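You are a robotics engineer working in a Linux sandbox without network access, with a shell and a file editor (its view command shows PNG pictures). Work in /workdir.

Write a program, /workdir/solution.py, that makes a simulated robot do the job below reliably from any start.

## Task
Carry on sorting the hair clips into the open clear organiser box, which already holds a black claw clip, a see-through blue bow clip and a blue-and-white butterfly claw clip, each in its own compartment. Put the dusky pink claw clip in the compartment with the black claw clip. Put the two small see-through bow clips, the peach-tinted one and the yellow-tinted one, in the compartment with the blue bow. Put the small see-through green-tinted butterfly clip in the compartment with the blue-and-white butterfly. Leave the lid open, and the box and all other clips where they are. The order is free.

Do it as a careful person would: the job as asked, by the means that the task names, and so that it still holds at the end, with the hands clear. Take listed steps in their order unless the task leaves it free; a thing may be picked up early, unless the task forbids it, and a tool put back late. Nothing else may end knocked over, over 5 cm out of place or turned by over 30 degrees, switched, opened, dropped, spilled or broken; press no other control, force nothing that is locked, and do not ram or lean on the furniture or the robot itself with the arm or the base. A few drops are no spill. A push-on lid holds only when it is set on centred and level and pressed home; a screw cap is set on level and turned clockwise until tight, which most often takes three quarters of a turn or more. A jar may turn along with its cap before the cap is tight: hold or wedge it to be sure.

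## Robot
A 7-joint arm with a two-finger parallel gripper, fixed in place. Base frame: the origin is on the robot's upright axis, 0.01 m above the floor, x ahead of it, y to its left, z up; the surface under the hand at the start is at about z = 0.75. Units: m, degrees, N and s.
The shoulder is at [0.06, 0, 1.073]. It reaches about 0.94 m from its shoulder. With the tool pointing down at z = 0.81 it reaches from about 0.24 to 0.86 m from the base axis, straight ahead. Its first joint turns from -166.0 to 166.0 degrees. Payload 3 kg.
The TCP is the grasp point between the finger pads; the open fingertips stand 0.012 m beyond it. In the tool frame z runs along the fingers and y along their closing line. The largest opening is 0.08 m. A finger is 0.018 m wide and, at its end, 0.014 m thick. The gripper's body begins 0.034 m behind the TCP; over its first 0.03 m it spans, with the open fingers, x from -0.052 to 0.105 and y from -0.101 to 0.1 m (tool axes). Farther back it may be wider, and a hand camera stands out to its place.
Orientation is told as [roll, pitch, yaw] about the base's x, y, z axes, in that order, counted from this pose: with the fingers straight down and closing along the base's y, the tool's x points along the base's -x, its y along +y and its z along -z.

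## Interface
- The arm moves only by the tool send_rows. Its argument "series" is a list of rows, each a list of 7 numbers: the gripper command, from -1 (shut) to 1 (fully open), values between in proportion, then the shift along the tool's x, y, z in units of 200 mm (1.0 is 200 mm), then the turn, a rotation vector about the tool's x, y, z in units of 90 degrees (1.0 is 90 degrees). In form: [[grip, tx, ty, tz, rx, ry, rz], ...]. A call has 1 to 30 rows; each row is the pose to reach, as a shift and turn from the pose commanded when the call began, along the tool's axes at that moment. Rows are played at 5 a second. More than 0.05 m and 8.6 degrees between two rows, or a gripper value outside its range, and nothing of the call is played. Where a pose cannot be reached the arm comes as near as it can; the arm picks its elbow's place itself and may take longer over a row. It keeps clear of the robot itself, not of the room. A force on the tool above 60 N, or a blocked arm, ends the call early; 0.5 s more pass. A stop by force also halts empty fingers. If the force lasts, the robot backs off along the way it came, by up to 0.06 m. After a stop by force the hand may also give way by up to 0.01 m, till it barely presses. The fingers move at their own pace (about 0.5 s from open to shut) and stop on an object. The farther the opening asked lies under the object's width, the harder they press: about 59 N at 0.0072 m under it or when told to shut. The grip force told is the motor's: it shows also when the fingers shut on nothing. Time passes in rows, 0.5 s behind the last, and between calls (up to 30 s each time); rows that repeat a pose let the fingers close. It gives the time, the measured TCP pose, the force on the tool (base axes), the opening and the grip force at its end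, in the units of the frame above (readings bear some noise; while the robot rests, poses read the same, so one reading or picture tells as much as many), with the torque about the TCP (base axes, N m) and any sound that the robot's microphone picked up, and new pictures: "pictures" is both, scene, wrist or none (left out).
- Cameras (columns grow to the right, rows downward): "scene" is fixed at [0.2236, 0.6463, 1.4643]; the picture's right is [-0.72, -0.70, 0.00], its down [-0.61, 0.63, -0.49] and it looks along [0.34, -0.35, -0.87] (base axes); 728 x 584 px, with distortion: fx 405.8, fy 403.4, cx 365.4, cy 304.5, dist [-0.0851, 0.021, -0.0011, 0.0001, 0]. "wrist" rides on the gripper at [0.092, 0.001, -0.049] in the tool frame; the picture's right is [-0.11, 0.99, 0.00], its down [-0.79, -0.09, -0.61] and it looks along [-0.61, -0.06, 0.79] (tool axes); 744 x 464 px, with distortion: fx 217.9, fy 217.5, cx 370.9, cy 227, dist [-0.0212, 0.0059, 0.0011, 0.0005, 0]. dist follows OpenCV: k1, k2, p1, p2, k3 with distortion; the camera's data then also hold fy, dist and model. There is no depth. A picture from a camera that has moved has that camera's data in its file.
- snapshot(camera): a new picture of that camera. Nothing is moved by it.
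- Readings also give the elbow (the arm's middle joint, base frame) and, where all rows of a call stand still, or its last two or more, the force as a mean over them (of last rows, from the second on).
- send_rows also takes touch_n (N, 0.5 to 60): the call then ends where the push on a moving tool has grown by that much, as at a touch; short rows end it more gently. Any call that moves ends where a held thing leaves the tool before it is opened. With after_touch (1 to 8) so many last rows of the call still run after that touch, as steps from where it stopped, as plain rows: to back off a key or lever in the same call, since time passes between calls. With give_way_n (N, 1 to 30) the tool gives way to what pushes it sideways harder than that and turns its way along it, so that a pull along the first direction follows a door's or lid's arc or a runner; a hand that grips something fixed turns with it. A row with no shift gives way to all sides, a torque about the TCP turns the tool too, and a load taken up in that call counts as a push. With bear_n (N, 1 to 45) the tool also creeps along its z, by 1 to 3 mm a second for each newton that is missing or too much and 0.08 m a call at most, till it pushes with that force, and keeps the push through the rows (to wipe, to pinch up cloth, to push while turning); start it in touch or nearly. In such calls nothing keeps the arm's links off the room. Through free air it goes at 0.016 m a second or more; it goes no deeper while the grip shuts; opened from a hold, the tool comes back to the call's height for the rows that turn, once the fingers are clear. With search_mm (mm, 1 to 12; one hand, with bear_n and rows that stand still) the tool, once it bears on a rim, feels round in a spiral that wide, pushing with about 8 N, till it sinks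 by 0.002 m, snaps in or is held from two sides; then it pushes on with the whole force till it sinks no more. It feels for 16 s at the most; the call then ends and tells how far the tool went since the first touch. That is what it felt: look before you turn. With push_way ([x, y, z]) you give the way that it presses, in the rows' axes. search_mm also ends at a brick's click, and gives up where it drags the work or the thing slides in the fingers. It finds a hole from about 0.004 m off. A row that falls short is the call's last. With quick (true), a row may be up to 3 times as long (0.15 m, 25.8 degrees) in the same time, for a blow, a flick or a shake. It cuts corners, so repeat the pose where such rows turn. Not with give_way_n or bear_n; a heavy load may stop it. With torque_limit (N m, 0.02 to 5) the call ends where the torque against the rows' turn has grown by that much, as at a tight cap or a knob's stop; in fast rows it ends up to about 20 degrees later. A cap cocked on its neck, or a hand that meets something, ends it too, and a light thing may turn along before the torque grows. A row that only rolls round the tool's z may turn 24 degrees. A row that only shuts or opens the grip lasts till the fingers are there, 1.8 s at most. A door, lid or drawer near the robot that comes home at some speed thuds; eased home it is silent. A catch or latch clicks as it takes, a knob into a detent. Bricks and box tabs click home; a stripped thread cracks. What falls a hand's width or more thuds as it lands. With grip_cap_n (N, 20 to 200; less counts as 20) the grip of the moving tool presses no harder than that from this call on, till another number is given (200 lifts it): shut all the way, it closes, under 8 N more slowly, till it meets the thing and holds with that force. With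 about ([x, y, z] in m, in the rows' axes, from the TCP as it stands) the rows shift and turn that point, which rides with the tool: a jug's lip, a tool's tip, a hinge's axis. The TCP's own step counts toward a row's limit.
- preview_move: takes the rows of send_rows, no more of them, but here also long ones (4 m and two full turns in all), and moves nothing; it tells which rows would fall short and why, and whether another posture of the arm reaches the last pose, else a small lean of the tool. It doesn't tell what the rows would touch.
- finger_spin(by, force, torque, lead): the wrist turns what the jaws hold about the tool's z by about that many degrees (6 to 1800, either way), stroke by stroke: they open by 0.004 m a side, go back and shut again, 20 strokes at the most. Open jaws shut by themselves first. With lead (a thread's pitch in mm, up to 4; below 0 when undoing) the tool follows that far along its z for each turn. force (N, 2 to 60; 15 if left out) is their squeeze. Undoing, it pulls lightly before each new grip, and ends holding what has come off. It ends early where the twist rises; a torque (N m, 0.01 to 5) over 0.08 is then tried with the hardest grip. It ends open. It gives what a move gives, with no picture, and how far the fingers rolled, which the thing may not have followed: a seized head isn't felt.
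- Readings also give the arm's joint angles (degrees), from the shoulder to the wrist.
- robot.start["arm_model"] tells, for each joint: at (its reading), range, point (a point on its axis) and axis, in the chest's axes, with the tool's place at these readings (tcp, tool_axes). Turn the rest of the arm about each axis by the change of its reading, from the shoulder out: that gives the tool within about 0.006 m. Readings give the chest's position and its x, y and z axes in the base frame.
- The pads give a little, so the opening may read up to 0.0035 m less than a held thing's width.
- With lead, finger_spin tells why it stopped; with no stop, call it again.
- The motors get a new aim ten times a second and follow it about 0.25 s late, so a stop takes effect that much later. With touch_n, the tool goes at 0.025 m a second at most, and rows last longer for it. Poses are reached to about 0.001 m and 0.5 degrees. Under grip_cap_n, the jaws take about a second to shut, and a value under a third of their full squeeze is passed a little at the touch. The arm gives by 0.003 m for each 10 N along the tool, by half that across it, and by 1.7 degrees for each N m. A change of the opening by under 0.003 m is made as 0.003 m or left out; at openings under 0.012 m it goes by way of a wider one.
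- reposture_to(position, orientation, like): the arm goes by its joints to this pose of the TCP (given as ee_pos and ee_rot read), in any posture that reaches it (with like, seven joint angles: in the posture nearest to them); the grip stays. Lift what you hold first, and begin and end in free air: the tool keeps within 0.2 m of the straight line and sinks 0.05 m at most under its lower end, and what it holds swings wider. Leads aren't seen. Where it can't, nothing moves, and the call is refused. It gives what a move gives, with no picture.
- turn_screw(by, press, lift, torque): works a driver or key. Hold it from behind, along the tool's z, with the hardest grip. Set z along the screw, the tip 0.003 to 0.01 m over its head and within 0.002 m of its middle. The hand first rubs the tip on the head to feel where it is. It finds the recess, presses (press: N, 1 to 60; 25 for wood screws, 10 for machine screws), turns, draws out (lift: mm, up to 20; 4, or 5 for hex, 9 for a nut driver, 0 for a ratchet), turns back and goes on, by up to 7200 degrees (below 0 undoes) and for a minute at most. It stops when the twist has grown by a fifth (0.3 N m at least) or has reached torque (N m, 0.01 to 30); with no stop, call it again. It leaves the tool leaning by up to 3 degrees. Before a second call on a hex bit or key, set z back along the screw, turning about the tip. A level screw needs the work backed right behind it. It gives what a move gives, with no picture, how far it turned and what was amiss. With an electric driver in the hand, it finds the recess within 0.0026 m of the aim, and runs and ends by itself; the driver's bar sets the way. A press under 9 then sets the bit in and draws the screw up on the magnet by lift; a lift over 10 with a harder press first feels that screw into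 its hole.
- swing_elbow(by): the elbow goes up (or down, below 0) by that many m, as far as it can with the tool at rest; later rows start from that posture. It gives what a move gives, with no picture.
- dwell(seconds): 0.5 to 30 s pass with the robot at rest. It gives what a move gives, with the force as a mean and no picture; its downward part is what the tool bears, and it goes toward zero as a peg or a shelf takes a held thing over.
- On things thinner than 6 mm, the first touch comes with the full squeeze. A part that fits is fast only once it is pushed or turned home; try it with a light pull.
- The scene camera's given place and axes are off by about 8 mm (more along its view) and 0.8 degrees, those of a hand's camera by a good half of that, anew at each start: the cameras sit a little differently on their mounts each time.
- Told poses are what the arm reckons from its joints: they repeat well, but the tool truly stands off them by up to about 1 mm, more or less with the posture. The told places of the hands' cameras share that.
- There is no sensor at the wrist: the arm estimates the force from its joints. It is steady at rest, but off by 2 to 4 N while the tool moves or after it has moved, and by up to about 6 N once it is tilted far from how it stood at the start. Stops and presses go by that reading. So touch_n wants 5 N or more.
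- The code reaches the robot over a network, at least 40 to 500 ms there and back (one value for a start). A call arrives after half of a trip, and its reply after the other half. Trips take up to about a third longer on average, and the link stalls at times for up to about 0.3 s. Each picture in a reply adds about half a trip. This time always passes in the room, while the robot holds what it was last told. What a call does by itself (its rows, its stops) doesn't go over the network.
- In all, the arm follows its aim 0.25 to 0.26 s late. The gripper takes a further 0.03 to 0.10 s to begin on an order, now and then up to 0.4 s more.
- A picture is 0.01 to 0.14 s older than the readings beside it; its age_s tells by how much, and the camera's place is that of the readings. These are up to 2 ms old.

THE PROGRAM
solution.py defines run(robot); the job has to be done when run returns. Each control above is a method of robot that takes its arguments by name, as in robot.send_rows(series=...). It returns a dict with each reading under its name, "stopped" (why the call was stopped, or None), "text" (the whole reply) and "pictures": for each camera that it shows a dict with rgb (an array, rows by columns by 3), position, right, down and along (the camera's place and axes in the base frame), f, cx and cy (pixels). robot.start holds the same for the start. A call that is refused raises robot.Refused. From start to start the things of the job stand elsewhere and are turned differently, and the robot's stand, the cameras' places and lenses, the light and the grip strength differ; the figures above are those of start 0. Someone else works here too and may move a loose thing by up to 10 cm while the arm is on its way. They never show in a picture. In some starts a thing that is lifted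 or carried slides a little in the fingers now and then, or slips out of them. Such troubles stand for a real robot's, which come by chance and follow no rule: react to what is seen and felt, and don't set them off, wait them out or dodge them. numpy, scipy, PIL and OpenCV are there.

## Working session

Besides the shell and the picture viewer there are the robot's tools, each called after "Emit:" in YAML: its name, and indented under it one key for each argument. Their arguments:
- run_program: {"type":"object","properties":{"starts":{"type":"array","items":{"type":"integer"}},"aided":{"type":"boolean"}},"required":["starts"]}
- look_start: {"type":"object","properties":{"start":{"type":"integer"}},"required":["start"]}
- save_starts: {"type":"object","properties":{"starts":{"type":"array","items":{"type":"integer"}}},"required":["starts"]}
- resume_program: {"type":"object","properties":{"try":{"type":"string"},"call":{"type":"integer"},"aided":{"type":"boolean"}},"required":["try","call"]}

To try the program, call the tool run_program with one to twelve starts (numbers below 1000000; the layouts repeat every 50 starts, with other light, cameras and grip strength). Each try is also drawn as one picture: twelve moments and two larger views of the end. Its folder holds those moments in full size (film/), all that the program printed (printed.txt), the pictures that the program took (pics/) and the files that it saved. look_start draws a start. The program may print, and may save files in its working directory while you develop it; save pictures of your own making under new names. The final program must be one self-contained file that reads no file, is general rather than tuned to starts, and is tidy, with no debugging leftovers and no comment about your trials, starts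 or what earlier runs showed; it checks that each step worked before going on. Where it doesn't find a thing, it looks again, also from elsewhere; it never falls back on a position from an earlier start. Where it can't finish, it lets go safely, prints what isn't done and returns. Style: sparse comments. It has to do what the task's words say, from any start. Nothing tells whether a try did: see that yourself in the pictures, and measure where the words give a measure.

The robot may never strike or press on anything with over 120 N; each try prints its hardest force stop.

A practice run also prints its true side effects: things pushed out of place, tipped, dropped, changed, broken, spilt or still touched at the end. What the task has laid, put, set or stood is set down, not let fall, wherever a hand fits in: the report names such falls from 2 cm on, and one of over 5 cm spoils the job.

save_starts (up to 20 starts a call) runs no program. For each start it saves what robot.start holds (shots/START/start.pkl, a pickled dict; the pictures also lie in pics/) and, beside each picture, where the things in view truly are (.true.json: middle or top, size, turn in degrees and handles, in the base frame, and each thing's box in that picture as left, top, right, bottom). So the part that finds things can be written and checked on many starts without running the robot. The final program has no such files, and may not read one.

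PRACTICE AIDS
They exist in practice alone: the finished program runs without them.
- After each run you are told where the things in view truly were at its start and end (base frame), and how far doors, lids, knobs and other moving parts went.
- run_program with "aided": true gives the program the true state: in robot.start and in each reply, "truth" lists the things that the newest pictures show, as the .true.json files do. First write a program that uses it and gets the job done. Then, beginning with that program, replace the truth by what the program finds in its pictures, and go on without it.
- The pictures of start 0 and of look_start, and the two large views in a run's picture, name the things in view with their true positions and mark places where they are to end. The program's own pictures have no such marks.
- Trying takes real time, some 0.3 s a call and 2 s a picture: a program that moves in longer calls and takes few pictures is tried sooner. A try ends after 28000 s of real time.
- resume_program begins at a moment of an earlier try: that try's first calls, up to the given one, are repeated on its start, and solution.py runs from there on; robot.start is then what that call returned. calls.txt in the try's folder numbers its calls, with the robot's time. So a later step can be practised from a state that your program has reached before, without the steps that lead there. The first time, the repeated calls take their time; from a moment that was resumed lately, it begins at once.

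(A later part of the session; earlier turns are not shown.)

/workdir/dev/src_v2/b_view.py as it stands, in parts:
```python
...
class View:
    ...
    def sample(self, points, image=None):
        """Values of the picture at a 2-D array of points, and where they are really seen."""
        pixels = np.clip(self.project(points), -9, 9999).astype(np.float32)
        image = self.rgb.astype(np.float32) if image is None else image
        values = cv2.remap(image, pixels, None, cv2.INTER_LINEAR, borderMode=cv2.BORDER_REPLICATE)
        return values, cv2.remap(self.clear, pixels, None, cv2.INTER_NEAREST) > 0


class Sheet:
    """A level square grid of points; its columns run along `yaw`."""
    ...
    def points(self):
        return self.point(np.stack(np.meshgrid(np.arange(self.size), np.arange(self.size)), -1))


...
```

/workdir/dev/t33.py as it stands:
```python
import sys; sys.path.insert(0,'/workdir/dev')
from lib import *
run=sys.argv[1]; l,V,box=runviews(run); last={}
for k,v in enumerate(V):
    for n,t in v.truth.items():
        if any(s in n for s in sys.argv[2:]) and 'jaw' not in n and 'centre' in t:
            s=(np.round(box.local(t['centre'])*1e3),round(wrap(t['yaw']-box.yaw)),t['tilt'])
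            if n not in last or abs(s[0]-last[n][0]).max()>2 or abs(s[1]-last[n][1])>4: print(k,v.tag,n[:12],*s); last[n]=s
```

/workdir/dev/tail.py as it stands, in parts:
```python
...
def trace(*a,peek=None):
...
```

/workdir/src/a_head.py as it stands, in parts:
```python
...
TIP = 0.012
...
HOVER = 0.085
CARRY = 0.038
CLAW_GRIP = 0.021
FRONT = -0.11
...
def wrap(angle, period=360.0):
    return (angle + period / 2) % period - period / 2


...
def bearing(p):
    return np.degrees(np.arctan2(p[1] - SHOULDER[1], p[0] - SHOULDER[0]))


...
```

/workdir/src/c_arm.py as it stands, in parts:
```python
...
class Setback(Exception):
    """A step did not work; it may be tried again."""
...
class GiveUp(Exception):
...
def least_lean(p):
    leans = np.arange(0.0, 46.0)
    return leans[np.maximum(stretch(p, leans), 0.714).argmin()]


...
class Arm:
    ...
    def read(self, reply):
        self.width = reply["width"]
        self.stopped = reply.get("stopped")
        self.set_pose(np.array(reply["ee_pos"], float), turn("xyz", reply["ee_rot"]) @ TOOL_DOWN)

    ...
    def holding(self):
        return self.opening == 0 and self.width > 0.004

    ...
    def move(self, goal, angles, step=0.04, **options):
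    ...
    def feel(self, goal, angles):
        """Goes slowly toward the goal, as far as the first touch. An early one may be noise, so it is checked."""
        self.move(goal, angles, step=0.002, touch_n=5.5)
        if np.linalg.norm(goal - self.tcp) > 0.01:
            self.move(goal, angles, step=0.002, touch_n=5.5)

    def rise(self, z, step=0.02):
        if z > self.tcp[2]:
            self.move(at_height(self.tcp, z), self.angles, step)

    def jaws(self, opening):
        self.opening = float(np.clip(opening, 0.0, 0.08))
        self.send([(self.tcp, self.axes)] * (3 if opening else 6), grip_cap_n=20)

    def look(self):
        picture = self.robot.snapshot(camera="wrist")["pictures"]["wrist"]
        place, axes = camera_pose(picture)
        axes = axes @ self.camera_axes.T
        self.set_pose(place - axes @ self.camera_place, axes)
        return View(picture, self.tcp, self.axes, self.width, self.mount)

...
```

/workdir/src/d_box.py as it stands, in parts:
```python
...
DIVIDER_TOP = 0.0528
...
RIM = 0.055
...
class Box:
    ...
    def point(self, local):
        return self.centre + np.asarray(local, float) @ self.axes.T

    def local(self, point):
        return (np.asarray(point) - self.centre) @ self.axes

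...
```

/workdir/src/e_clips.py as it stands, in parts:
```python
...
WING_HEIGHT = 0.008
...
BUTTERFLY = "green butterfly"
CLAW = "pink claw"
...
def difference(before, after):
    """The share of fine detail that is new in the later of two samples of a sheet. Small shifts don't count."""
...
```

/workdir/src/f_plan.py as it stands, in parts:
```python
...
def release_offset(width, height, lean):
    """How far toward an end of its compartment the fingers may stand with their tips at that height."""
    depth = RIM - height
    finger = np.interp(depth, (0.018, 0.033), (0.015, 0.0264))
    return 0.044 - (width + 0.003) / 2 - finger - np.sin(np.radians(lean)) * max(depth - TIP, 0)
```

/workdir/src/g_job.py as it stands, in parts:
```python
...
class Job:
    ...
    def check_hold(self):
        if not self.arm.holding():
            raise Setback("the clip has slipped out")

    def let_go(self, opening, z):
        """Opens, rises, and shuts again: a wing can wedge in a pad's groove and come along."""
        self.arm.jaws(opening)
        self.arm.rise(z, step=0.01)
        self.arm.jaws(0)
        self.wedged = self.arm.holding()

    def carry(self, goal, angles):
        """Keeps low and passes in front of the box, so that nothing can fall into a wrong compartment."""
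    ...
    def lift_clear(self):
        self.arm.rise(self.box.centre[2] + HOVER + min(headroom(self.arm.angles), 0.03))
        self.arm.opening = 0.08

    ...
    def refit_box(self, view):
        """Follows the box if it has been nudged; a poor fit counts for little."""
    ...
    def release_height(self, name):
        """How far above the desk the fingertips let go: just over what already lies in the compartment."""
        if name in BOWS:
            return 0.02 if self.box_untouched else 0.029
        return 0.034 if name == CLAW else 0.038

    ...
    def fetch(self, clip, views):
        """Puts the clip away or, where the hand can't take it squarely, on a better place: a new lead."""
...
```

```bash
cd /workdir && cat src/f_*.py src/g_*.py
```

```text
# ---------------------------------------------------------------- room for the hand

Grasp = collections.namedtuple("Grasp", "tcp angles opening width square")


def clutter(views, sheet, desk):
    """For each cell: 0 on bare desk, else how bad a touch is. Flat clips look dark or faint, and don't tip."""
    patches = [Patch(view, sheet) for view in views]
    faint = [p.busy > max(0.016, 3 * np.median(p.busy[p.seen])) for p in patches]
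    dark = [p.light < -0.5 for p in patches]
    bold = [((np.hypot(p.red, 0.7 * p.blue) > 0.06) & (p.light > -0.7)) | (p.light > 0.18) for p in patches]
    return np.max([weight * (carve(views, sheet, [mask | ~p.seen for mask, p in zip(masks, patches)],
                                   desk + np.arange(0.003, 0.016, 0.003)) > 0)
                   for weight, masks in ((0.12, faint), (0.3, dark), (1.0, bold))], axis=0).astype(np.float32)


def hand_is_clear(tcp, axes, box):
    """Whether the low parts of the hand, other than the fingertips, keep off the desk, the box and the wall."""
    shanks = corners((-0.011, 0.011), np.linspace(-0.05, 0.05, 5), [-0.021])
    body = corners((-0.025, 0.025), np.linspace(-0.102, 0.102, 21), [-0.034])
    camera = corners(np.linspace(0.03, 0.115, 9), (-0.024, 0.024), [-0.034])
    tips = tcp + corners((-0.009, 0.009), (-0.036, 0.036), [TIP]) @ axes.T
    hand = tcp + np.vstack([shanks, body, camera]) @ axes.T
    heights = box.local(hand)[:, 2]
    low = np.vstack([hand[heights < RIM + 0.002], tips])
    return heights.min() > 0.018 and box.gap(low).min() > 0.001 and box.wall_gap(hand).min() > 0


def hand_poses(clip, box):
    """For each closing direction: how far it is from across the clip, and the most upright pose with room."""
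    aim = at_height(clip.middle, box.centre[2] + TIP + (CLAW_GRIP if clip.name == CLAW else 0.0))
    lean = least_lean(aim)
    aim = within_reach(aim, lean, 0.7195)
    longest = max(stretch(aim, lean - 1), 0.715)
    lowest, highest = [-110, -22, -28], [200, max(lean + 4, np.interp(radius(aim), (0.5, 0.6), (22, 37))), 28]
    for yaw in [bearing(aim) + 180, *(box.yaw + np.arange(0, 360, 90)), *(clip.yaw + np.arange(0, 360, 10))]:
        for nod in sorted(range(-45, 46, 3), key=abs):
            axes = turn("ZY", (yaw, nod)) @ TOOL_DOWN
            angles = tool_angles(aim, axes)
            tcp = aim - UP * ((corners((-0.009, 0.009), [0], [TIP]) @ axes[2]).min() + TIP)
            reached = (lowest < angles).all() and (angles < highest).all() and stretch(aim, *angles[1:]) <= longest
            if reached and hand_is_clear(tcp, axes, box):
                yield abs(wrap(yaw - clip.yaw, 180)), yaw, tcp, angles
                break


def grasp_options(clip, box):
    """Ways to take the clip, each with a price and the cells its fingers sweep. Only square ones fit the box."""
    for askew, yaw, tcp, angles in hand_poses(clip, box):
        level, tilt = turn("z", yaw), np.hypot(*angles[1:])
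        x, y, _ = ((clip.outline - tcp) @ level).T
        for offset in (0.0,) if least_lean(tcp) else (0.0, 0.003, -0.003, 0.006, -0.006):
            between = y[np.abs(x - offset - np.clip(x.mean(), -0.01, 0.01)) < 0.011]
            if len(between) < len(y) / 6:
                continue
            width = np.ptp(between) + 0.0005
            price = 0 if askew > 89 else 35 if askew < 1 and clip.flat else 60
            square = price < 60 and tilt < 13 and offset == 0
            price += tilt + 8000 * abs(offset) + 50 * (not square)
            place = tcp + level @ [offset, (between.min() + between.max()) / 2, 0]
            for room, more in ((0.014, 0), (0.007, 20), (0.004, 50)):
                sweep = np.outer([-1, 1], np.linspace(width / 2, (width + room) / 2 + 0.015, 12)).ravel()
                swept = place + corners(np.linspace(-0.009, 0.009, 10), sweep, [0]) @ level.T
                yield price + more, Grasp(place, angles, width + room, width, square), swept


def choose_grasp(clip, box, views, failed):
    """The best grasp, and how close its fingers come to other things."""
    sheet = Sheet(at_height(clip.middle, box.centre[2] + WING_HEIGHT), 0.09, 0.001)
    others = np.ones((sheet.size,) * 2, np.uint8)
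    cv2.fillConvexPoly(others, cv2.convexHull(np.int32(np.round(sheet.cell(clip.outline)))), 0)
    away = ndimage.distance_transform_edt(others) - (5 if clip.name == CLAW else 0)
    harm = clutter(views, sheet, box.centre[2])
    harm = blur(harm * (away > np.where(harm > 0.2, 2, 7)), 1.5)
    choices = []
    for price, grasp, swept in grasp_options(clip, box):
        touched = ndimage.map_coordinates(harm, sheet.cell(swept).T[::-1], order=1)
        price += 400 * touched.max() + 300 * touched.mean() + abs(grasp.angles[0] - 60) / 100
        price += 60 * sum(apart(grasp.tcp, old.tcp) < 0.008 and abs(wrap(grasp.angles[0] - old.angles[0], 180)) < 12
                          for old in failed)
        choices.append((price, grasp, touched.max()))
    if not choices:
        raise DeadEnd("no room for the hand at the " + clip.name)
    trace("grasp", [(round(p), np.round(g.angles).tolist(), g.opening, g.square, t) for p, g, t in sorted(choices, key=lambda c: c[0])[:1]])
    return min(choices, key=lambda choice: choice[0])[1:]


def open_place(near, box, views):
    """A place on bare desk close by, where the upright hand has room all round."""
    sheet = Sheet(at_height(near, box.centre[2] + WING_HEIGHT), 0.25, 0.002)
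    points = sheet.points()
    taken = ndimage.binary_opening(clutter(views, sheet, box.centre[2]) > 0, border_value=1)
    room = ndimage.distance_transform_edt(np.pad(~taken, 1))[1:-1, 1:-1] * sheet.step
    radii = np.linalg.norm((points - SHOULDER)[..., :2], axis=-1)
    lacks = (10 * np.maximum(0.05 - room, 0) + 3 * np.maximum(0.125 - box.gap(points), 0)
             + 10 * np.maximum(np.abs(radii - 0.61) - 0.165, 0))
    cost = lacks + np.linalg.norm(points - near, axis=-1) + (room < 0.03)
    return points.reshape(-1, 3)[cost.argmin()]


def release_offset(width, height, lean):
    """How far toward an end of its compartment the fingers may stand with their tips at that height."""
    depth = RIM - height
    finger = np.interp(depth, (0.018, 0.033), (0.015, 0.0264))
    return 0.044 - (width + 0.003) / 2 - finger - np.sin(np.radians(lean)) * max(depth - TIP, 0)


# ---------------------------------------------------------------- the job

Lead = collections.namedtuple("Lead", "place names trust")
LAST_RESORT, POSSIBLE, LIKELY, NEW_THING = range(4)


class Job:
    def __init__(self, robot):
        self.arm = Arm(robot)
        self.left = [*BOWS, BUTTERFLY, CLAW]
        self.box = self.homes = self.pile = self.pile_views = self.in_hand = self.taken_from = None
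        self.box_untouched, self.wedged = True, False
        self.failed_grasps = []

    def level(self, place, height):
        return at_height(place, self.box.centre[2] + height)

    def sight_box(self, distance, way):
        view = self.arm.look_from(polar(distance, way, 1.0), 0)
        centre, yaw = search_box([view], polar(distance + 0.1, way, 0), 0.4, DESK_HEIGHTS[2:7:2],
                                 way - 90 + np.arange(-54, 55, 3))
        box, share = Box(centre, yaw).settled([view], height_known=False)
        trace("sweep", way, box.centre, box.yaw, share)
        return box, share, view

    def find_box(self):
        for distance, ways, least in ((0.62, (15, 45, -15), 0.55),
                                      (0.56, (-30, 0, 30, 60), 0.45),
                                      (0.66, (100, 75, 50, 25, 0, -25, -50, -75, -100), 0.4)):
            for way in ways:
                box, share, view = self.sight_box(distance, way)
                if 0.3 < share <= least:
                    box, share, view = self.sight_box(distance, np.clip(bearing(box.centre), -100, 100))
                if share > least and self.measure_box(box, view):
                    return
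        raise GiveUp("the box was not found")

    def measure_box(self, rough, overview):
        """Looks from four sides, which also tells how the camera really sits on the hand."""
        arm = self.arm
        above = at_height(rough.centre, DESK_HEIGHTS.mean() + 0.14)
        views = [arm.look_from(above - 0.03 * tool_axes(above, spin)[:, 0], spin) for spin in (-90, 0, 90, 180)]
        for _ in range(2):
            pads = pad_corners(views)
            fit_mount(views[0], pads)
        for view in views:
            view.clear = view.clear_of_hand()
        box = Box(*search_box(views, rough.centre, 0.2, DESK_HEIGHTS, rough.yaw + np.arange(-3, 4, 1.5)))
        box, share = box.fitted(views, pads)[0].settled(views)[0].fitted(views, pads)
        homes = read_homes(views, box)
        trace("box", box.centre, box.yaw, share, arm.mount)
        if share < 0.55 or not homes:
            arm.mount[:] = 0
            return False
        box.find_wall(views + [overview])
        trace("wall", box.wall_yaw - box.yaw)
        self.box, self.homes = box, homes
        return True

    def look_from(self, place, spin):
        return self.arm.look_from(place - self.box.axes[:, 1] * max(0.125 - self.box.wall_gap(place), 0), spin)

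    def two_views(self, place, height, back=0.0):
        """Pictures from opposite sides, with the hand drawn back toward the camera's side by so much."""
        views = {spin: self.look_from(self.level(place, height) + back * tool_axes(place, spin)[:, 0], spin)
                 for spin in ((90, -90) if self.arm.angles[0] > 0 else (-90, 90))}
        return [views[90], views[-90]]

    def may_lie_at(self, place):
        on_desk = self.box.gap(place) > 0.002 and self.box.wall_gap(place) > 0.04 and self.box.local(place)[0] < 0.19
        return on_desk and 0.27 < radius(place) < 0.94 and apart(place, self.box.centre) < 0.57

    def leads_in(self, views):
        leads = []
        for likeness, solid, place in sorted((spot for view in views for spot in spots(view, self.box.centre[2])),
                                             key=lambda spot: 2 * max(apart(spot[2], self.box.centre), 0.42) - spot[0]):
            if likeness > 0.25 and self.may_lie_at(place) and all(apart(place, lead.place) > 0.022 for lead in leads):
                leads.append(Lead(place, [CLAW] if solid else list(WINGS), LIKELY if likeness > 0.5 else POSSIBLE))
                trace("lead", likeness, solid, place)
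        return leads

    def survey(self, stations):
        way = bearing(self.box.centre)
        return self.leads_in([self.look_from(self.level(polar(distance, way + swing, 0), 0.19), spin)
                              for distance, swing, spin in stations])

    def new_in_pile(self):
        places = new_things(self.pile_views, self.two_views(self.pile, 0.13, 0.03), self.pile)
        return [place for place in places if self.may_lie_at(place)]

    def look_around(self, lead):
        """Leads for a clip that is no longer where it was: new things in the pile, lone things, any clutter."""
        leads, known = [], len(lead.names) == 1
        if known and apart(lead.place, self.pile) < 0.25:
            leads += [Lead(place, lead.names, POSSIBLE) for place in self.new_in_pile()[:4]]
        views = self.two_views(lead.place, 0.17, 0.03)
        leads += [new._replace(trust=POSSIBLE) for new in self.leads_in(views) if apart(new.place, lead.place) < 0.2]
        sheet = Sheet(self.level(lead.place, WING_HEIGHT), 0.2, 0.002)
        crowded = ndimage.uniform_filter(np.float32(clutter(views, sheet, self.box.centre[2]) > 0), 25) > 0.08
        places = sorted(sheet.points()[::25, ::25][crowded[::25, ::25]], key=lambda place: apart(place, lead.place))
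        return leads + [Lead(place, lead.names, LAST_RESORT) for place in places
                        if known and apart(place, lead.place) < 0.14 and self.may_lie_at(place)]

    def searches(self):
        """Ever more thorough ones. Last, what is new in the pile may pass with a poor match."""
        for stations in SURVEYS:
            yield self.survey(stations)
        for name in list(self.left):
            yield self.look_around(Lead(self.pile, [name], LIKELY))
        yield [Lead(place, list(WINGS), NEW_THING) for place in self.new_in_pile()[:2]]

    def inspect(self, lead):
        """The clip that lies at the lead, or None, and the pictures of it."""
        views, desk = self.two_views(lead.place, HOVER), self.box.centre[2]
        if CLAW in lead.names:
            clip = measure_claw(views, lead.place, desk)
            if clip:
                views += self.views_from_above(clip.middle)
                clip = measure_claw(views, clip.middle, desk)
            return clip, views
        if lead.trust == NEW_THING:
            clip, margin = max((match_wings(views, lead.place, desk + raised, self.left, 0.014)
                                for raised in (0.0, 0.003, 0.006, 0.009)), key=lambda match: match[1])
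            return clip if margin > -0.1 else None, views
        clip, margin = match_wings(views, lead.place, desk, self.left, 0.04)
        return clip if margin > 0 else None, views

    def views_from_above(self, place):
        return self.two_views(place, HOVER + 0.01, -0.06)

    def pick(self, clip, grasp):
        arm = self.arm
        leeway = (0.004 if clip.name == CLAW else 0.0025) + 0.0015 * len(self.failed_grasps)
        self.failed_grasps.append(grasp)
        arm.opening = grasp.opening
        arm.move(self.level(grasp.tcp, HOVER + headroom(grasp.angles) / 2), grasp.angles)
        arm.move(grasp.tcp + 0.026 * UP, grasp.angles, step=0.015)
        arm.feel(grasp.tcp - (0.0 if clip.name == CLAW else 0.006) * UP, grasp.angles)
        trace("down", clip.name, arm.tcp - grasp.tcp)
        if arm.tcp[2] > grasp.tcp[2] + 0.002 + leeway:
            raise Setback("the fingers met something on the way down")
        arm.jaws(0)
        trace("shut", clip.name, arm.width, grasp.width, peek=clip.name)
        if not arm.holding():
            raise Setback("the fingers shut on nothing")
        if grasp.square and abs(arm.width - grasp.width) > leeway or arm.width > grasp.width + 0.002 + leeway:
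            arm.jaws(grasp.opening)
            raise Setback("the clip does not sit right in the fingers")
        self.in_hand, self.taken_from = clip.name, grasp._replace(tcp=arm.tcp)
        arm.rise(grasp.tcp[2] + CARRY, step=0.01)
        self.check_hold()

    def check_hold(self):
        if not self.arm.holding():
            raise Setback("the clip has slipped out")

    def let_go(self, opening, z):
        """Opens, rises, and shuts again: a wing can wedge in a pad's groove and come along."""
        self.arm.jaws(opening)
        self.arm.rise(z, step=0.01)
        self.arm.jaws(0)
        self.wedged = self.arm.holding()

    def carry(self, goal, angles):
        """Keeps low and passes in front of the box, so that nothing can fall into a wrong compartment."""
        arm = self.arm
        for place, spin in ((arm.tcp, arm.angles[0]), (goal, angles[0])):
            u, v, h = self.box.local(place)
            if v > FRONT + 0.005:
                corner = self.box.point([1.1 * u, FRONT, h])
                arm.move(corner, upright(corner, spin), step=0.03)
        arm.move(goal, angles, step=0.03)
        self.check_hold()

    def lift_clear(self):
        self.arm.rise(self.box.centre[2] + HOVER + min(headroom(self.arm.angles), 0.03))
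        self.arm.opening = 0.08

    def set_down(self, place, angles):
        """A clip that was taken up with another lean hangs lower at one end, so it is let go higher."""
        arm, grasp = self.arm, self.taken_from
        dip = 0.024 * np.sin(np.radians(abs(grasp.angles[1] - angles[1])))
        arm.feel(at_height(place, grasp.tcp[2] + 0.002 + dip), angles)
        trace("set down", arm.tcp - grasp.tcp, arm.width, arm.stopped)
        self.let_go(max(arm.width, grasp.width) + 0.01, arm.tcp[2] + CARRY)
        if self.wedged:
            self.put_in(self.in_hand)
        self.lift_clear()

    def shift(self, place):
        angles = np.minimum(self.taken_from.angles, [360, 25, 90])
        self.arm.move(at_height(place, self.arm.tcp[2]), angles, step=0.015)
        self.set_down(place, angles)

    def refit_box(self, view):
        """Follows the box if it has been nudged; a poor fit counts for little."""
        old = self.box
        box, share = old.fitted([view], height_known=False)
        trace("refit", old.local(box.centre), box.yaw - old.yaw, share)
        if share < 0.4:
            views = [self.arm.look_from(old.point([0, FRONT / 2, 0.16]), spin) for spin in (0, 90)]
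            found = search_box(views, old.centre, 0.25, old.centre[2:], old.yaw + np.arange(-30, 31, 1.5))
            box, share = Box(*found).settled(views)
            if share < 0.45:
                raise Setback("the box is not where it was")
        weight = 1.0 if share > 0.8 or apart(box.centre, old.centre) > 0.004 else 0.3
        self.box = Box(self.level(old.centre + weight * (box.centre - old.centre), 0),
                       old.yaw + weight * (box.yaw - old.yaw), old.wall_yaw)

    def release_height(self, name):
        """How far above the desk the fingertips let go: just over what already lies in the compartment."""
        if name in BOWS:
            return 0.02 if self.box_untouched else 0.029
        return 0.034 if name == CLAW else 0.038

    def box_pose(self, u, v, h, lean):
        """A pose in the box's frame at which the fingers close along the compartments."""
        place = self.box.point([u, v, h])
        return place, np.array([90 + wrap(self.box.yaw - bearing(place) - 90, 180), lean, 0.0])

    def strip_off(self, middle, height, turned):
        """Levers a wedged clip off on the front rim; it stays in the compartment with the finger that held it."""
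        arm = self.arm
        place, angles = self.box_pose(middle, -0.069, height, least_lean(self.box.point([middle, -0.069, TIP])))
        arm.move(self.level(place, HOVER), angles - [turned, 0, 0])
        arm.jaws(0.05)
        arm.move(place, angles - [turned, 0, 0], step=0.002, touch_n=25)
        trace("lowered", self.box.local(arm.tcp), arm.stopped, peek=self.in_hand)
        self.let_go(0.066, self.box.centre[2] + HOVER)
        trace("placed", arm.width, peek=self.in_hand)

    def put_in(self, name):
        arm, (middle, end), height = self.arm, self.homes[name], self.release_height(name)
        grip = TIP + (CLAW_GRIP if name == CLAW else 0.0)
        over = RIM + grip + (0.018 if self.wedged else 0.008)
        lean = least_lean(self.box.point([middle, 0, height + TIP]))
        along = end * min(release_offset(arm.width, height, lean), 0.013)

        def look_in():
            arm.move(*self.box_pose(middle, along, over, lean), step=0.03)
            view = arm.look()
            self.refit_box(view)
            return view.sample(Sheet(self.box.point([middle, 0.016 * end, WING_HEIGHT]), 0.05, 0.001, self.box.yaw).points())

        self.carry(*self.box_pose(middle, FRONT, grip + CARRY, lean))
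        arm.rise(self.box.centre[2] + over)
        self.box_untouched = False
        before = look_in()
        if not self.wedged:
            for aside in (0.0, 0.003, -0.003, 0.006, -0.006):
                arm.move(*self.box_pose(middle + aside, along, over, lean), step=0.01)
                self.check_hold()
                arm.feel(*self.box_pose(middle + aside, along, height + TIP, lean))
                trace("lowered", name, self.box.local(arm.tcp) - [middle, 0, TIP], arm.width, arm.stopped, peek=name)
                depth = DIVIDER_TOP + grip - self.box.local(arm.tcp)[2]
                if depth > (0.02 if name == CLAW else 0.01) or not arm.holding():
                    break
                arm.rise(self.box.centre[2] + over)
            else:
                raise Setback("the clip does not go in")
            opening = arm.width + 0.0033
            self.let_go(opening, max(arm.tcp[2] + 0.006, self.box.centre[2] + 0.048))
            self.let_go(opening, self.box.centre[2] + over)
        for level, turned in itertools.product((0.049, 0.044, 0.039), (0, 180)):
            if self.wedged:
                look_in()
                self.strip_off(middle, level, turned)
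        if self.wedged:
            raise GiveUp("a clip stays wedged in a pad")
        arm.jaws(0.03)
        after = look_in()
        trace("placed", name, peek=name)
        self.lift_clear()
        trace("change", difference(before, after)[26:75, 42:59].max())
        if difference(before, after)[26:75, 42:59].max() < 0.42:
            raise Setback("the clip does not show in its compartment")
        self.left.remove(name)
        self.failed_grasps.clear()

    def fetch(self, clip, views):
        """Puts the clip away or, where the hand can't take it squarely, on a better place: a new lead."""
        grasp, closeness = choose_grasp(clip, self.box, views, self.failed_grasps)
        if closeness > 0.05 and len(views) == 2:
            grasp, _ = choose_grasp(clip, self.box, views + self.views_from_above(clip.middle), self.failed_grasps)
        if grasp.square:
            self.pick(clip, grasp)
            self.put_in(clip.name)
            return []
        place = open_place(clip.middle, self.box, self.two_views(clip.middle, 0.2, 0.05))
        self.pick(clip, grasp)
        self.shift(place)
        self.failed_grasps.pop()
        return [Lead(place, [clip.name], LIKELY)]

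    def follow(self, lead):
        """Deals with one lead, and returns the leads that come of it."""
        still_open = []
        try:
            clip, views = self.inspect(lead)
            if clip is None:
                return self.look_around(lead) if lead.trust >= LIKELY else []
            still_open = [] if clip.name in lead.names else [lead]
            can_wait = clip.name == BUTTERFLY and self.box_untouched and len(lead.names) > 1
            lead = Lead(clip.middle, [clip.name], max(lead.trust, LIKELY))
            return [lead] if can_wait else self.fetch(clip, views) + still_open
        except Setback as setback:
            print("Trying again:", setback)
            trace("SETBACK", setback, self.box.local(self.arm.tcp))
            self.free_hand()
            return still_open if isinstance(setback, DeadEnd) else [lead._replace(place=self.arm.tcp)] + still_open

    def free_hand(self):
        """Puts back what is still held, and lifts the hand clear."""
        arm, grasp = self.arm, self.taken_from
        with contextlib.suppress(Setback):
            if arm.holding():
                arm.rise(self.box.centre[2] + HOVER + 0.005)
                self.carry(grasp.tcp + CARRY * UP, grasp.angles)
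                self.set_down(grasp.tcp, grasp.angles)
        with contextlib.suppress(Setback):
            self.lift_clear()

    def urgency(self, lead):
        """A bow goes in first, while the hand can reach deepest into its compartment."""
        return lead.trust == LAST_RESORT, min(self.left.index(name) for name in lead.names if name in self.left)

    def do(self):
        self.find_box()
        self.pile = self.box.point([0.01, FRONT - 0.025, WING_HEIGHT])
        self.pile_views = self.two_views(self.pile, 0.13, 0.03)
        for leads in self.searches():
            for _ in range(60):
                leads = sorted((lead for lead in leads if set(lead.names) & set(self.left)), key=self.urgency)
                if not leads:
                    break
                leads = self.follow(leads[0]) + leads[1:]
            if not self.left:
                return


def run(robot):
    job = Job(robot)
    try:
        job.do()
    except (GiveUp, Setback, robot.Refused) as reason:
        print("Stopping:", reason)
    if job.box:
        with contextlib.suppress(GiveUp, Setback, robot.Refused):
            job.free_hand()
            job.arm.rise(job.box.centre[2] + 0.2)
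    for name in job.left:
        print(f"Not done: the {name} clip was not seen to end in its compartment.")
```

```bash
cd /workdir && cat dev/tail.py dev/s.sh; dev/s.sh 025 | cut -c1-170 | head -120
```

```text
import pickle, time, traceback
_S={}
def _fmt(x):
    if isinstance(x,np.ndarray): return '['+' '.join('%.4f'%v for v in x.ravel())+']'
    if isinstance(x,(float,np.floating)): return '%.4g'%x
    if isinstance(x,(list,tuple)): return '('+' '.join(map(_fmt,x))+')'
    return str(x)[:90]
def trace(*a,peek=None):
    job=_S.get('job'); s='%4.0f p%d '%(_S.get('clock',0),len(_S['log']))+' '.join(map(_fmt,a))
    if peek and _S['aided']:
        o=_S['robot'].snapshot(camera='wrist'); _keep(o,job.arm,'peek '+a[0]); T={t['name']:t for t in o['truth']}; b=job.box
        t=T.get(peek+' hair clip')
        if t and a[0]!='placed': s+=' | inhand %s y%.0f t%d'%(np.round((t['centre']-job.arm.tcp)@job.arm.axes*1e3),wrap(t['yaw']-bearing(job.arm.tcp)-job.arm.angles[0],90),t['tilt'])
        if a[0] in('placed','lowered'):
            for n in ['clear organiser box','blue bow',peek]:
                t=T.get(n+' hair clip',T.get(n))
                if t: s+=' | %s %.0f %.0f %.0f y%.0f t%d'%(n[:5],*b.local(t['centre'])*1e3,wrap(t['yaw']-b.yaw),t['tilt'])
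    print(s,file=open('state.txt','a'))
def _keep(o,arm,tag):
    pic=dict(o['pictures']['wrist']); place,axes=camera_pose(pic); axes=axes@arm.camera_axes.T
    pic.update(tag=tag,truth=o.get('truth'),p=place-axes@arm.camera_place,R=axes,cam='wrist',w=arm.width); _S['log'].append(pic)
class _Proxy:
    def __init__(s,r): s.r=r; s.start=r.start; s.Refused=r.Refused; s.end=time.time()+2400
    def check(s):
        if time.time()>s.end: raise RuntimeError('time budget')
    def snapshot(s,**k):
        s.check(); o=s.r.snapshot(**k); _keep(o,_S['job'].arm,[f.name for f in traceback.extract_stack() if f.name not in('look','look_from','two_views','<dictcomp>','snapshot','<listcomp>')][-1]); return {'pictures':o['pictures']}
    def dwell(s,**k): return s.r.dwell(**k)
    def send_rows(s,**k):
        s.check(); o=s.r.send_rows(**k); _S['clock']=o['clock']
        print('%.1f'%o['clock'],len(k['series']),o['ee_pos'],o['width'],o['wrist_force'],o['joint angles'],o['stopped'],o.get('sound'),file=open('moves.txt','a'))
        return o
_run=run; _init=Job.__init__
def _i(s,r): _init(s,r); _S['job']=s
Job.__init__=_i
def run(robot):
    _S.update(log=[],robot=robot,aided='truth' in robot.start)
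    try: _run(_Proxy(robot))
    except Exception: print('CRASH',''.join(traceback.format_exc().splitlines(True)[-7:]))
    finally:
        j=_S['job']; pickle.dump(_S['log'],open('log.pkl','wb')); pickle.dump((j.arm.mount,j.box and j.box.centre,j.box and j.box.yaw),open('cal.pkl','wb'))
#!/bin/bash
# brief view of runs: dev/s.sh 015 [regex]
for d in /workdir/runs/$1*; do echo "== $(basename $d)"; grep -E "${2:-SETBACK|shut|set down|change|placed|claw [0-9]}" $d/state.txt | sed -E 's/ (bow|butterfly)//; s/ \| clear [^|]*//; s/; the commanded.*one//' | cut -c1-150; done
== 025_start101
  60 p14 shut peach 0.0286 0.0279 | inhand [-0.  1.  6.] y1 t0
  86 p18 placed peach| blue  -19 18 11 y-2 t0 | peach -19 -10 11 y104 t44
  88 p19 change 0.8289
 108 p21 shut green 0.0308 0.0299 | inhand [ 0. -0.  6.] y1 t0
 134 p25 placed green| blue  -20 17 11 y-2 t1 | green 55 -22 8 y70 t177
 135 p26 change 0.7146
 154 p28 shut yellow 0.0311 0.0309 | inhand [-0.  1.  6.] y1 t0
 180 p32 placed yellow| blue  -20 18 16 y-7 t27 | yello -29 -9 16 y-107 t88
 181 p33 change 0.7964
 186 p35 claw 170 0.03976 0.0359 17 -0.559
 191 p37 claw 168 0.03653 0.03293 17 -0.5529
 200 p37 shut pink claw 0.0356 0.03703 | inhand [ 3. -1. 27.] y-6 t104
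 227 p41 placed pink claw| blue  -20 19 16 y-7 t27 | pink  -92 -10 9 y86 t104
 227 p42 change 0.8583
== 025_start107
  60 p14 shut peach 0.0288 0.0279 | inhand [-1. -0.  6.] y-1 t0
  87 p18 placed peach| blue  -21 19 16 y-9 t27 | peach -20 -8 9 y68 t0
  88 p19 change 0.7388
 107 p21 shut green 0.0309 0.0299 | inhand [0. 1. 7.] y0 t0
 135 p25 placed green| blue  -21 19 16 y-9 t27 | green 60 -24 9 y-95 t41
 137 p26 change 0.742
 172 p34 shut yellow 0.0312 0.0309 | inhand [0. 0. 7.] y0 t0
 201 p38 placed yellow| blue  -20 18 16 y-9 t27 | yello -25 -1 24 y89 t38
 202 p39 change 0.8869
 207 p41 claw 162 0.0415 0.03568 17 -0.4722
 212 p43 claw 162 0.03661 0.033 17 -0.4237
 221 p43 shut pink claw 0.0357 0.03711 | inhand [ 2. -1. 27.] y-6 t104
 249 p47 placed pink claw| blue  -20 18 16 y-9 t27 | pink  -92 -9 9 y91 t104
 249 p48 change 0.8467
== 025_start114
  99 p22 shut yellow 0.0239 0.02365 | inhand [-4.  0.  8.] y0 t0
 107 p23 set down [-0.0815 -0.0460 0.0024] 0.0239 None
 139 p25 shut peach 0.0288 0.0279 | inhand [-1. -0.  6.] y0 t0
 171 p29 placed peach| blue  -19 19 11 y-2 t2 | peach -17 -6 9 y-46 t0
 173 p30 change 0.7977
 209 p36 shut green 0.031 0.0299 | inhand [-1.  0.  6.] y1 t0
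 239 p40 placed green| blue  -20 18 16 y-8 t27 | green 48 -26 18 y-131 t115
 241 p41 change 0.63
 263 p43 shut yellow 0.0313 0.0309 | inhand [ 1. -0.  6.] y-2 t0
 293 p47 placed yellow| blue  -20 19 16 y-8 t27 | yello -24 -19 15 y73 t51
 295 p48 change 0.7289
 301 p50 claw 150 0.04154 0.0324 17 -0.4066
 307 p52 claw 150 0.03528 0.03142 17 -0.4398
 318 p52 shut pink claw 0.0356 0.03578 | inhand [ 2. -1. 27.] y-3 t104
 333 p54 lowered pink claw [-0.0004 -0.0078 0.0360] 0.0356 stopped in row 26: the force on the tool changed by as much as was asked; the commanded po 
 350 p56 placed pink claw| blue  -20 18 16 y-8 t27 | pink  -92 -9 9 y85 t104
 350 p57 change 0.8479
== 025_start118
  72 p16 shut peach 0.0288 0.0279 | inhand [ 0. -1.  6.] y1 t0
  98 p20 placed peach| blue  -18 18 11 y-2 t1 | peach -20 -9 10 y-62 t0
 100 p21 change 0.8025
 120 p23 shut yellow 0.0314 0.0309 | inhand [1. 0. 6.] y-2 t0
 145 p27 placed yellow| blue  -19 19 16 y-7 t27 | yello -31 -10 17 y95 t101
 147 p28 change 0.7698
 171 p32 shut green 0.0311 0.0299 | inhand [-1.  1.  8.] y-0 t0
 179 p33 set down [-0.0362 -0.0575 0.0013] 0.0311 None
 205 p35 shut green 0.0308 0.0299 | inhand [-0. -0.  5.] y0 t0
 235 p39 placed green| blue  -19 12 16 y-11 t27 | green 59 -26 10 y-87 t24
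 236 p40 change 0.9224
 242 p42 claw 20 0.03998 0.03634 17 -0.5712
 248 p44 claw 18 0.03626 0.0331 17 -0.4732
 258 p44 shut pink claw 0.0353 0.03676 | inhand [ 3. -0. 27.] y-8 t104
 273 p46 lowered pink claw [0.0007 -0.0075 0.0419] 0.0353 stopped in row 25: the force on the tool changed by as much as was asked; the commanded po |
 286 p48 placed pink claw| blue  -19 14 16 y-10 t27 | pink  -91 -13 15 y90 t107
 286 p49 change 0.808
== 025_start128
  68 p16 shut peach 0.0289 0.0279 | inhand [-0. -0.  7.] y-1 t0
  93 p20 placed peach| blue  -19 17 11 y-3 t1 | peach -22 -3 12 y-81 t12
  94 p21 change 0.7957
 115 p23 shut yellow 0.0315 0.0309 | inhand [ 1. -0.  8.] y0 t0
 142 p27 placed yellow| blue  -20 18 16 y-7 t31 | yello -16 -24 15 y102 t46
 143 p28 change 0.6701
 174 p34 shut green 0.0309 0.0299 | inhand [-0. -1.  6.] y-0 t0
 199 p38 placed green| blue  -20 18 16 y-6 t31 | green 55 -19 9 y81 t0
 200 p39 change 0.655
 205 p41 claw 162 0.03902 0.03565 17 -0.6742
 210 p43 claw 158 0.03533 0.03244 17 -0.6139
 219 p43 shut pink claw 0.0356 0.03583 | inhand [ 2. -0. 27.] y-6 t104
 245 p47 placed pink claw| blue  -20 19 16 y-8 t27 | pink  -92 -8 9 y86 t104
 245 p48 change 0.8331
== 025_start163
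  94 p22 shut peach 0.0289 0.0279 | inhand [-3. -0.  8.] y-2 t1
 103 p23 set down [-0.1225 0.0173 0.0020] 0.0289 None
 130 p25 shut peach 0.0286 0.0279 | inhand [1. 0. 6.] y0 t0
 159 p29 placed peach| blue  -20 18 12 y-3 t1 | peach -19 -6 12 y112 t44
 161 p30 change 0.8013
 190 p34 shut yellow 0.0239 0.02365 | inhand [ 1.  1. 13.] y1 t0
 198 p35 set down [-0.1085 -0.0714 0.0102] 0.0239 None
 226 p37 shut yellow 0.0312 0.0309 | inhand [1. 0. 6.] y-0 t0
 254 p41 placed yellow| blue  -20 18 17 y-3 t30 | yello -26 -13 14 y90 t47
 256 p42 change 0.7918
 302 p50 shut green 0.0309 0.0299 | inhand [ 0. -0.  6.] y-2 t0
 328 p54 placed green| blue  -21 17 17 y-3 t30 | green 48 -11 18 y-179 t69
 330 p55 change 0.5782
 335 p57 claw 166 0.04205 0.03391 17 -0.4792
 341 p59 claw 168 0.03628 0.03175 17 -0.5027
 350 p59 shut pink claw 0.0356 0.03678 | inhand [ 2. -0. 26.] y-6 t104
 380 p63 placed pink claw| blue  -20 18 17 y-4 t28 | pink  -91 -9 10 y85 t104
 380 p64 change 0.8165
== 025_start55
  60 p14 shut peach 0.0288 0.0279 | inhand [ 0. -0.  6.] y1 t0
  86 p18 placed peach| blue  -19 18 11 y-2 t1 | peach -22 -10 9 y-63 t0
  88 p19 change 0.8006
 110 p23 shut green 0.0309 0.0299 | inhand [0. 0. 6.] y-2 t0
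 133 p27 placed green| blue  -21 19 15 y-6 t28 | green 49 -25 9 y88 t41
 134 p28 change 0.8534
 172 p36 shut yellow 0.0298 0.02925 | inhand [-5. -1.  7.] y-23 t0
 180 p37 set down [-0.0723 -0.0733 0.0053] 0.0297 None
 212 p41 shut yellow 0.0314 0.0309 | inhand [-0. -0.  6.] y-1 t0
 239 p45 placed yellow| blue  -20 20 15 y-6 t28 | yello -17 -7 20 y-104 t9
 241 p46 change 0.8208
 246 p48 claw 0 0.0384 0.0348 17 -0.4869
 252 p50 claw 176 0.03573 0.03256 17 -0.4664
 261 p50 shut pink claw 0.0357 0.03623 | inhand [ 1.  0. 26.] y-5 t104
 288 p54 placed pink claw| blue  -21 20 15 y-6 t28 | pink  -92 -8 9 y84 t104
 288 p55 change 0.8173
== 025_start58
  69 p14 shut peach 0.0288 0.0279 | inhand [0. 0. 7.] y2 t0
  98 p18 placed peach| blue  -19 17 11 y-3 t1 | peach -18 -7 9 y-53 t0
```

```bash
cd /workdir && cp -r src dev/src_v3 && python3 - <<'EOF'
import re
p='src/g_job.py'; s=open(p).read()

a=s.index('    def release_height(self, name):'); b=s.index('    def fetch(self, clip, views):')
new='''    def slot_for(self, name):
        """The fingers let go at the compartment's free end, with their tips just over what already lies there."""
        middle, end = self.homes[name]
        height = RELEASE_HEIGHTS.get(name, 0.02 if self.box_untouched else 0.029)
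        hang = TIP + (CLAW_GRIP if name == CLAW else 0.0)
        lean = least_lean(self.box.point([middle, 0, height + TIP]))
        along = end * min(release_offset(self.arm.width, height, lean), 0.013)
        return Slot(middle, end, along, height + TIP, RIM + hang + (0.018 if self.wedged else 0.008), hang, lean)

    def box_pose(self, u, v, h, lean):
        """A pose in the box's frame at which the fingers close along the compartments."""
        place = self.box.point([u, v, h])
        return place, np.array([90 + wrap(self.box.yaw - bearing(place) - 90, 180), lean, 0.0])

    def look_in(self, slot):
        self.arm.move(*self.box_pose(slot.middle, slot.along, slot.high, slot.lean), step=0.03)
        view = self.arm.look()
        self.refit_box(view)
        floor = Sheet(self.box.point([slot.middle, 0.016 * slot.end, WING_HEIGHT]), 0.05, 0.001, self.box.yaw)
        return view.sample(floor.points())

    def lower_into(self, slot, least_depth):
        arm = self.arm
        for aside in (0.0, 0.003, -0.003, 0.006, -0.006):
            arm.move(*self.box_pose(slot.middle + aside, slot.along, slot.high, slot.lean), step=0.01)
            self.check_hold()
            arm.feel(*self.box_pose(slot.middle + aside, slot.along, slot.low, slot.lean))
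            trace("lowered", self.in_hand, self.box.local(arm.tcp) - [slot.middle, 0, TIP], arm.width, arm.stopped, peek=self.in_hand)
            if DIVIDER_TOP + slot.hang - self.box.local(arm.tcp)[2] > least_depth or not arm.holding():
                return
            arm.rise(self.box.centre[2] + slot.high)
        raise Setback("the clip does not go in")

    def strip_off(self, middle, height, turned):
        """Levers a wedged clip off on the front rim; it stays in the compartment with the finger that held it."""
        arm = self.arm
        place, angles = self.box_pose(middle, -0.069, height, least_lean(self.box.point([middle, -0.069, TIP])))
        arm.move(self.level(place, HOVER), angles - [turned, 0, 0])
        arm.jaws(0.05)
        arm.move(place, angles - [turned, 0, 0], step=0.002, touch_n=25)
        trace("lowered", self.box.local(arm.tcp), arm.stopped, peek=self.in_hand)
        self.let_go(0.066, self.box.centre[2] + HOVER)
        trace("placed", arm.width, peek=self.in_hand)

    def put_in(self, name):
        arm, slot, desk = self.arm, self.slot_for(name), self.box.centre[2]
        self.carry(*self.box_pose(slot.middle, FRONT, slot.hang + CARRY, slot.lean))
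        arm.rise(desk + slot.high)
        self.box_untouched = False
        before = self.look_in(slot)
        if not self.wedged:
            self.lower_into(slot, 0.02 if name == CLAW else 0.01)
            opening = arm.width + 0.0033
            # The first check is made low, so that a clip which clings only lightly has not far to fall.
            self.let_go(opening, max(arm.tcp[2] + 0.006, desk + 0.048))
            self.let_go(opening, desk + slot.high)
        for level, turned in itertools.product((0.049, 0.044, 0.039), (0, 180)):
            if self.wedged:
                self.look_in(slot)
                self.strip_off(slot.middle, level, turned)
        if self.wedged:
            raise GiveUp("a clip stays wedged in a pad")
        arm.jaws(0.03)
        change = difference(before, self.look_in(slot))[26:75, 42:59].max()
        trace("placed", name, peek=name)
        trace("change", change)
        self.lift_clear()
        if change < 0.42:
            raise Setback("the clip does not show in its compartment")
        self.left.remove(name)
        self.failed_grasps.clear()

'''
s=s[:a]+new+s[b:]
s=s.replace('''LAST_RESORT, POSSIBLE, LIKELY, NEW_THING = range(4)
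''','''Slot = collections.namedtuple("Slot", "middle end along low high hang lean")
LAST_RESORT, POSSIBLE, LIKELY, NEW_THING = range(4)
RELEASE_HEIGHTS = {CLAW: 0.034, BUTTERFLY: 0.038}
''')
open(p,'w').write(s)
EOF
awk 'length>120 && !/^ *trace\(/ {print FILENAME": "FNR": "length}' src/*.py
cat runs/025_start118/state.txt | grep -E "refit|lowered|placed" | cut -c1-200; grep -n "stopped" runs/025_start118/moves.txt | cut -c1-220
```

```text
  79 p18 refit [0.0002 0.0001 0.0004] -0.1842 0.8696
  85 p18 lowered peach bow [0.0001 -0.0003 0.0192] 0.0288 None | inhand [0. 0. 5.] y2 t4 | clear 1 -3 28 y1 t0 | blue  -18 18 11 y-2 t0 | peach -18 -0 26 y-88 t4
  98 p20 refit [-0.0002 -0.0001 0.0001] 0.008317 0.8696
  98 p20 placed peach bow | clear 1 -3 28 y1 t0 | blue  -18 18 11 y-2 t1 | peach -20 -9 10 y-62 t0
 127 p25 refit [-0.0001 -0.0001 -0.0002] 0.09572 0.8636
 133 p25 lowered yellow bow [-0.0004 -0.0049 0.0292] 0.0305 None | inhand [1. 0. 5.] y-4 t9 | clear 1 -3 28 y0 t0 | blue  -18 18 11 y-3 t1 | yello -18 -5 36 y86 t9
 145 p27 refit [0.0000 -0.0005 0.0004] 0.0736 0.8696
 145 p27 placed yellow bow | clear 2 -3 28 y0 t0 | blue  -19 19 16 y-7 t27 | yello -31 -10 17 y95 t101
 217 p37 refit [0.0008 0.0011 0.0012] -0.14 0.6
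 222 p37 lowered green butterfly [0.0004 -0.0114 0.0379] 0.0294 None | inhand [2. 1. 7.] y9 t9 | clear 1 -3 28 y0 t0 | blue  -20 18 16 y-7 t27 | green 59 -11 43 y-82 t9
 235 p39 refit [0.0030 0.0012 0.0024] -3.398 0.625
 235 p39 placed green butterfly | clear 2 -12 28 y-1 t0 | blue  -19 12 16 y-11 t27 | green 59 -26 10 y-87 t24
 266 p46 refit [0.0005 -0.0039 -0.0000] -1.137 0.6316
 273 p46 lowered pink claw [0.0007 -0.0075 0.0419] 0.0353 stopped in row 25: the force on the tool changed by as much as was asked; the commanded po | inhand [ 3.  0. 27.] y-7 t104 | clear 2 -10 28 y-
 286 p48 refit [0.0005 -0.0030 -0.0004] -0.7621 0.5789
 286 p48 placed pink claw | clear 2 -9 28 y0 t0 | blue  -19 14 16 y-10 t27 | pink  -91 -13 15 y90 t107
19:69.7 16 [0.555, 0.3235, 0.7797] 0.042 [0.8, 0.9, -0.8] [34.0, 34.8, -0.8, 116.9, 0.9, 28.2, -30.4] stopped in row 15: the force on the tool changed by as much as was asked; the commanded pose now lies on the row's lin
40:117.3 16 [0.3366, 0.5597, 0.7798] 0.0451 [1.6, 0.3, 1.7] [45.1, 40.9, 18.7, 108.3, -22.0, 34.3, -78.1] stopped in row 15: the force on the tool changed by as much as was asked; the commanded pose now lies on the row's
63:169.1 17 [0.4559, 0.744, 0.782] 0.044 [-0.4, -0.8, 1.4] [55.8, 77.7, 17.7, 41.1, -33.4, 49.3, -136.4] stopped in row 16: the force on the tool changed by as much as was asked; the commanded pose now lies on the row's 
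76:202.5 17 [0.4197, 0.6891, 0.7795] 0.044 [1.5, 1.8, 2.2] [63.4, 66.3, -1.7, 56.3, 2.0, 57.7, 28.7] stopped in row 16: the force on the tool changed by as much as was asked; the commanded pose now lies on the row's line
108:272.8 26 [0.659, 0.5109, 0.8211] 0.0353 [-0.5, 2.2, 0.8] [31.5, 66.2, 17.3, 52.3, -17.7, 63.8, -93.5] stopped in row 25: the force on the tool changed by as much as was asked; the commanded pose now lies on the row's
```

```bash
cd /workdir && sed -n 80,96p runs/025_start118/moves.txt | cut -c1-150; python3 dev/t33.py runs/025_start118 "clear organiser box" 2>&1 | tail -22 | cut -c1-150
```

```text
213.8 21 [0.711, 0.3388, 0.8184] 0.0297 [-0.3, 1.5, 0.6] [13.9, 48.1, 15.6, 90.1, -20.3, 33.2, -102.0] None None
215.0 2 [0.7105, 0.3398, 0.8419] 0.0297 [1.9, 1.3, 0.2] [13.4, 45.6, 16.5, 90.7, -19.7, 35.1, -102.4] None None
217.3 4 [0.7723, 0.4135, 0.8421] 0.0294 [-0.2, 0.9, -1.4] [21.2, 65.4, 16.5, 53.7, -18.4, 51.9, -104.9] None None
218.5 1 [0.7722, 0.4156, 0.8426] 0.0294 [0.4, 1.5, -0.7] [21.4, 65.7, 16.6, 52.9, -18.2, 52.5, -104.6] None None
221.8 13 [0.7723, 0.4142, 0.8171] 0.0294 [0.9, 0.6, 0.1] [21.6, 68.3, 16.3, 51.9, -18.4, 50.9, -104.7] None None
223.5 3 [0.7723, 0.4142, 0.8171] 0.0322 [0.9, 0.7, -0.4] [21.6, 68.3, 16.3, 51.9, -18.4, 50.9, -104.7] None None
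224.4 1 [0.7723, 0.414, 0.8237] 0.0322 [0.7, 1.8, 0.2] [21.5, 67.5, 16.4, 52.3, -18.4, 51.2, -104.7] None None
227.0 6 [0.7722, 0.4143, 0.8233] 0.0 [0.8, 2.0, 0.0] [21.5, 67.7, 16.4, 52.1, -18.4, 51.3, -104.7] None None
228.5 3 [0.7722, 0.4143, 0.8233] 0.033 [0.7, 2.1, 0.0] [21.5, 67.7, 16.4, 52.1, -18.4, 51.3, -104.7] None None
229.6 2 [0.7725, 0.4139, 0.8416] 0.033 [1.9, 1.4, -1.6] [21.2, 65.6, 16.6, 53.2, -18.2, 52.3, -104.7] None None
232.4 6 [0.7726, 0.414, 0.8418] 0.0 [1.9, 1.4, -1.2] [21.3, 65.7, 16.7, 53.1, -18.2, 52.3, -104.7] None None
233.9 3 [0.7726, 0.414, 0.8418] 0.03 [2.0, 1.4, -1.0] [21.3, 65.7, 16.6, 53.1, -18.2, 52.3, -104.7] None None
234.8 1 [0.7716, 0.4147, 0.8424] 0.03 [1.3, 0.8, -1.0] [21.3, 65.2, 16.5, 53.9, -18.5, 51.8, -104.8] None None
236.5 2 [0.7716, 0.4145, 0.866] 0.03 [0.1, 1.7, -1.0] [21.0, 62.9, 16.9, 54.6, -18.2, 53.5, -104.8] None None
239.4 11 [0.5459, 0.585, 0.852] 0.0798 [0.4, -0.9, -1.1] [37.9, 55.4, 19.0, 68.1, -18.6, 59.2, -81.6] None None
242.5 11 [0.5452, 0.5835, 0.8532] 0.0798 [0.2, 2.0, 0.9] [58.3, 53.9, -12.0, 69.2, 11.4, 58.0, 84.9] None None
243.9 2 [0.5896, 0.5423, 0.8624] 0.0798 [0.8, 2.3, 2.3] [54.2, 53.0, -12.9, 69.5, 12.5, 58.7, 84.2] None None
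Traceback (most recent call last):
  File "/workdir/dev/t33.py", line 3, in <module>
    run=sys.argv[1]; l,V,box=runviews(run); last={}
                             ~~~~~~~~^^^^^
  File "/workdir/dev/lib.py", line 21, in runviews
    l=L(run); m,c,y=pickle.load(open(f'/workdir/runs/{run}/cal.pkl','rb')); V=views(l); V[0].mount[:]=m
  File "/workdir/dev/u.py", line 2, in L
    def L(run): return pickle.load(open(f'/workdir/runs/{run}/log.pkl','rb'))
                                   ~~~~^^^^^^^^^^^^^^^^^^^^^^^^^^^^^^^^^^^^^
FileNotFoundError: [Errno 2] No such file or directory: '/workdir/runs/runs/025_start118/log.pkl'
```

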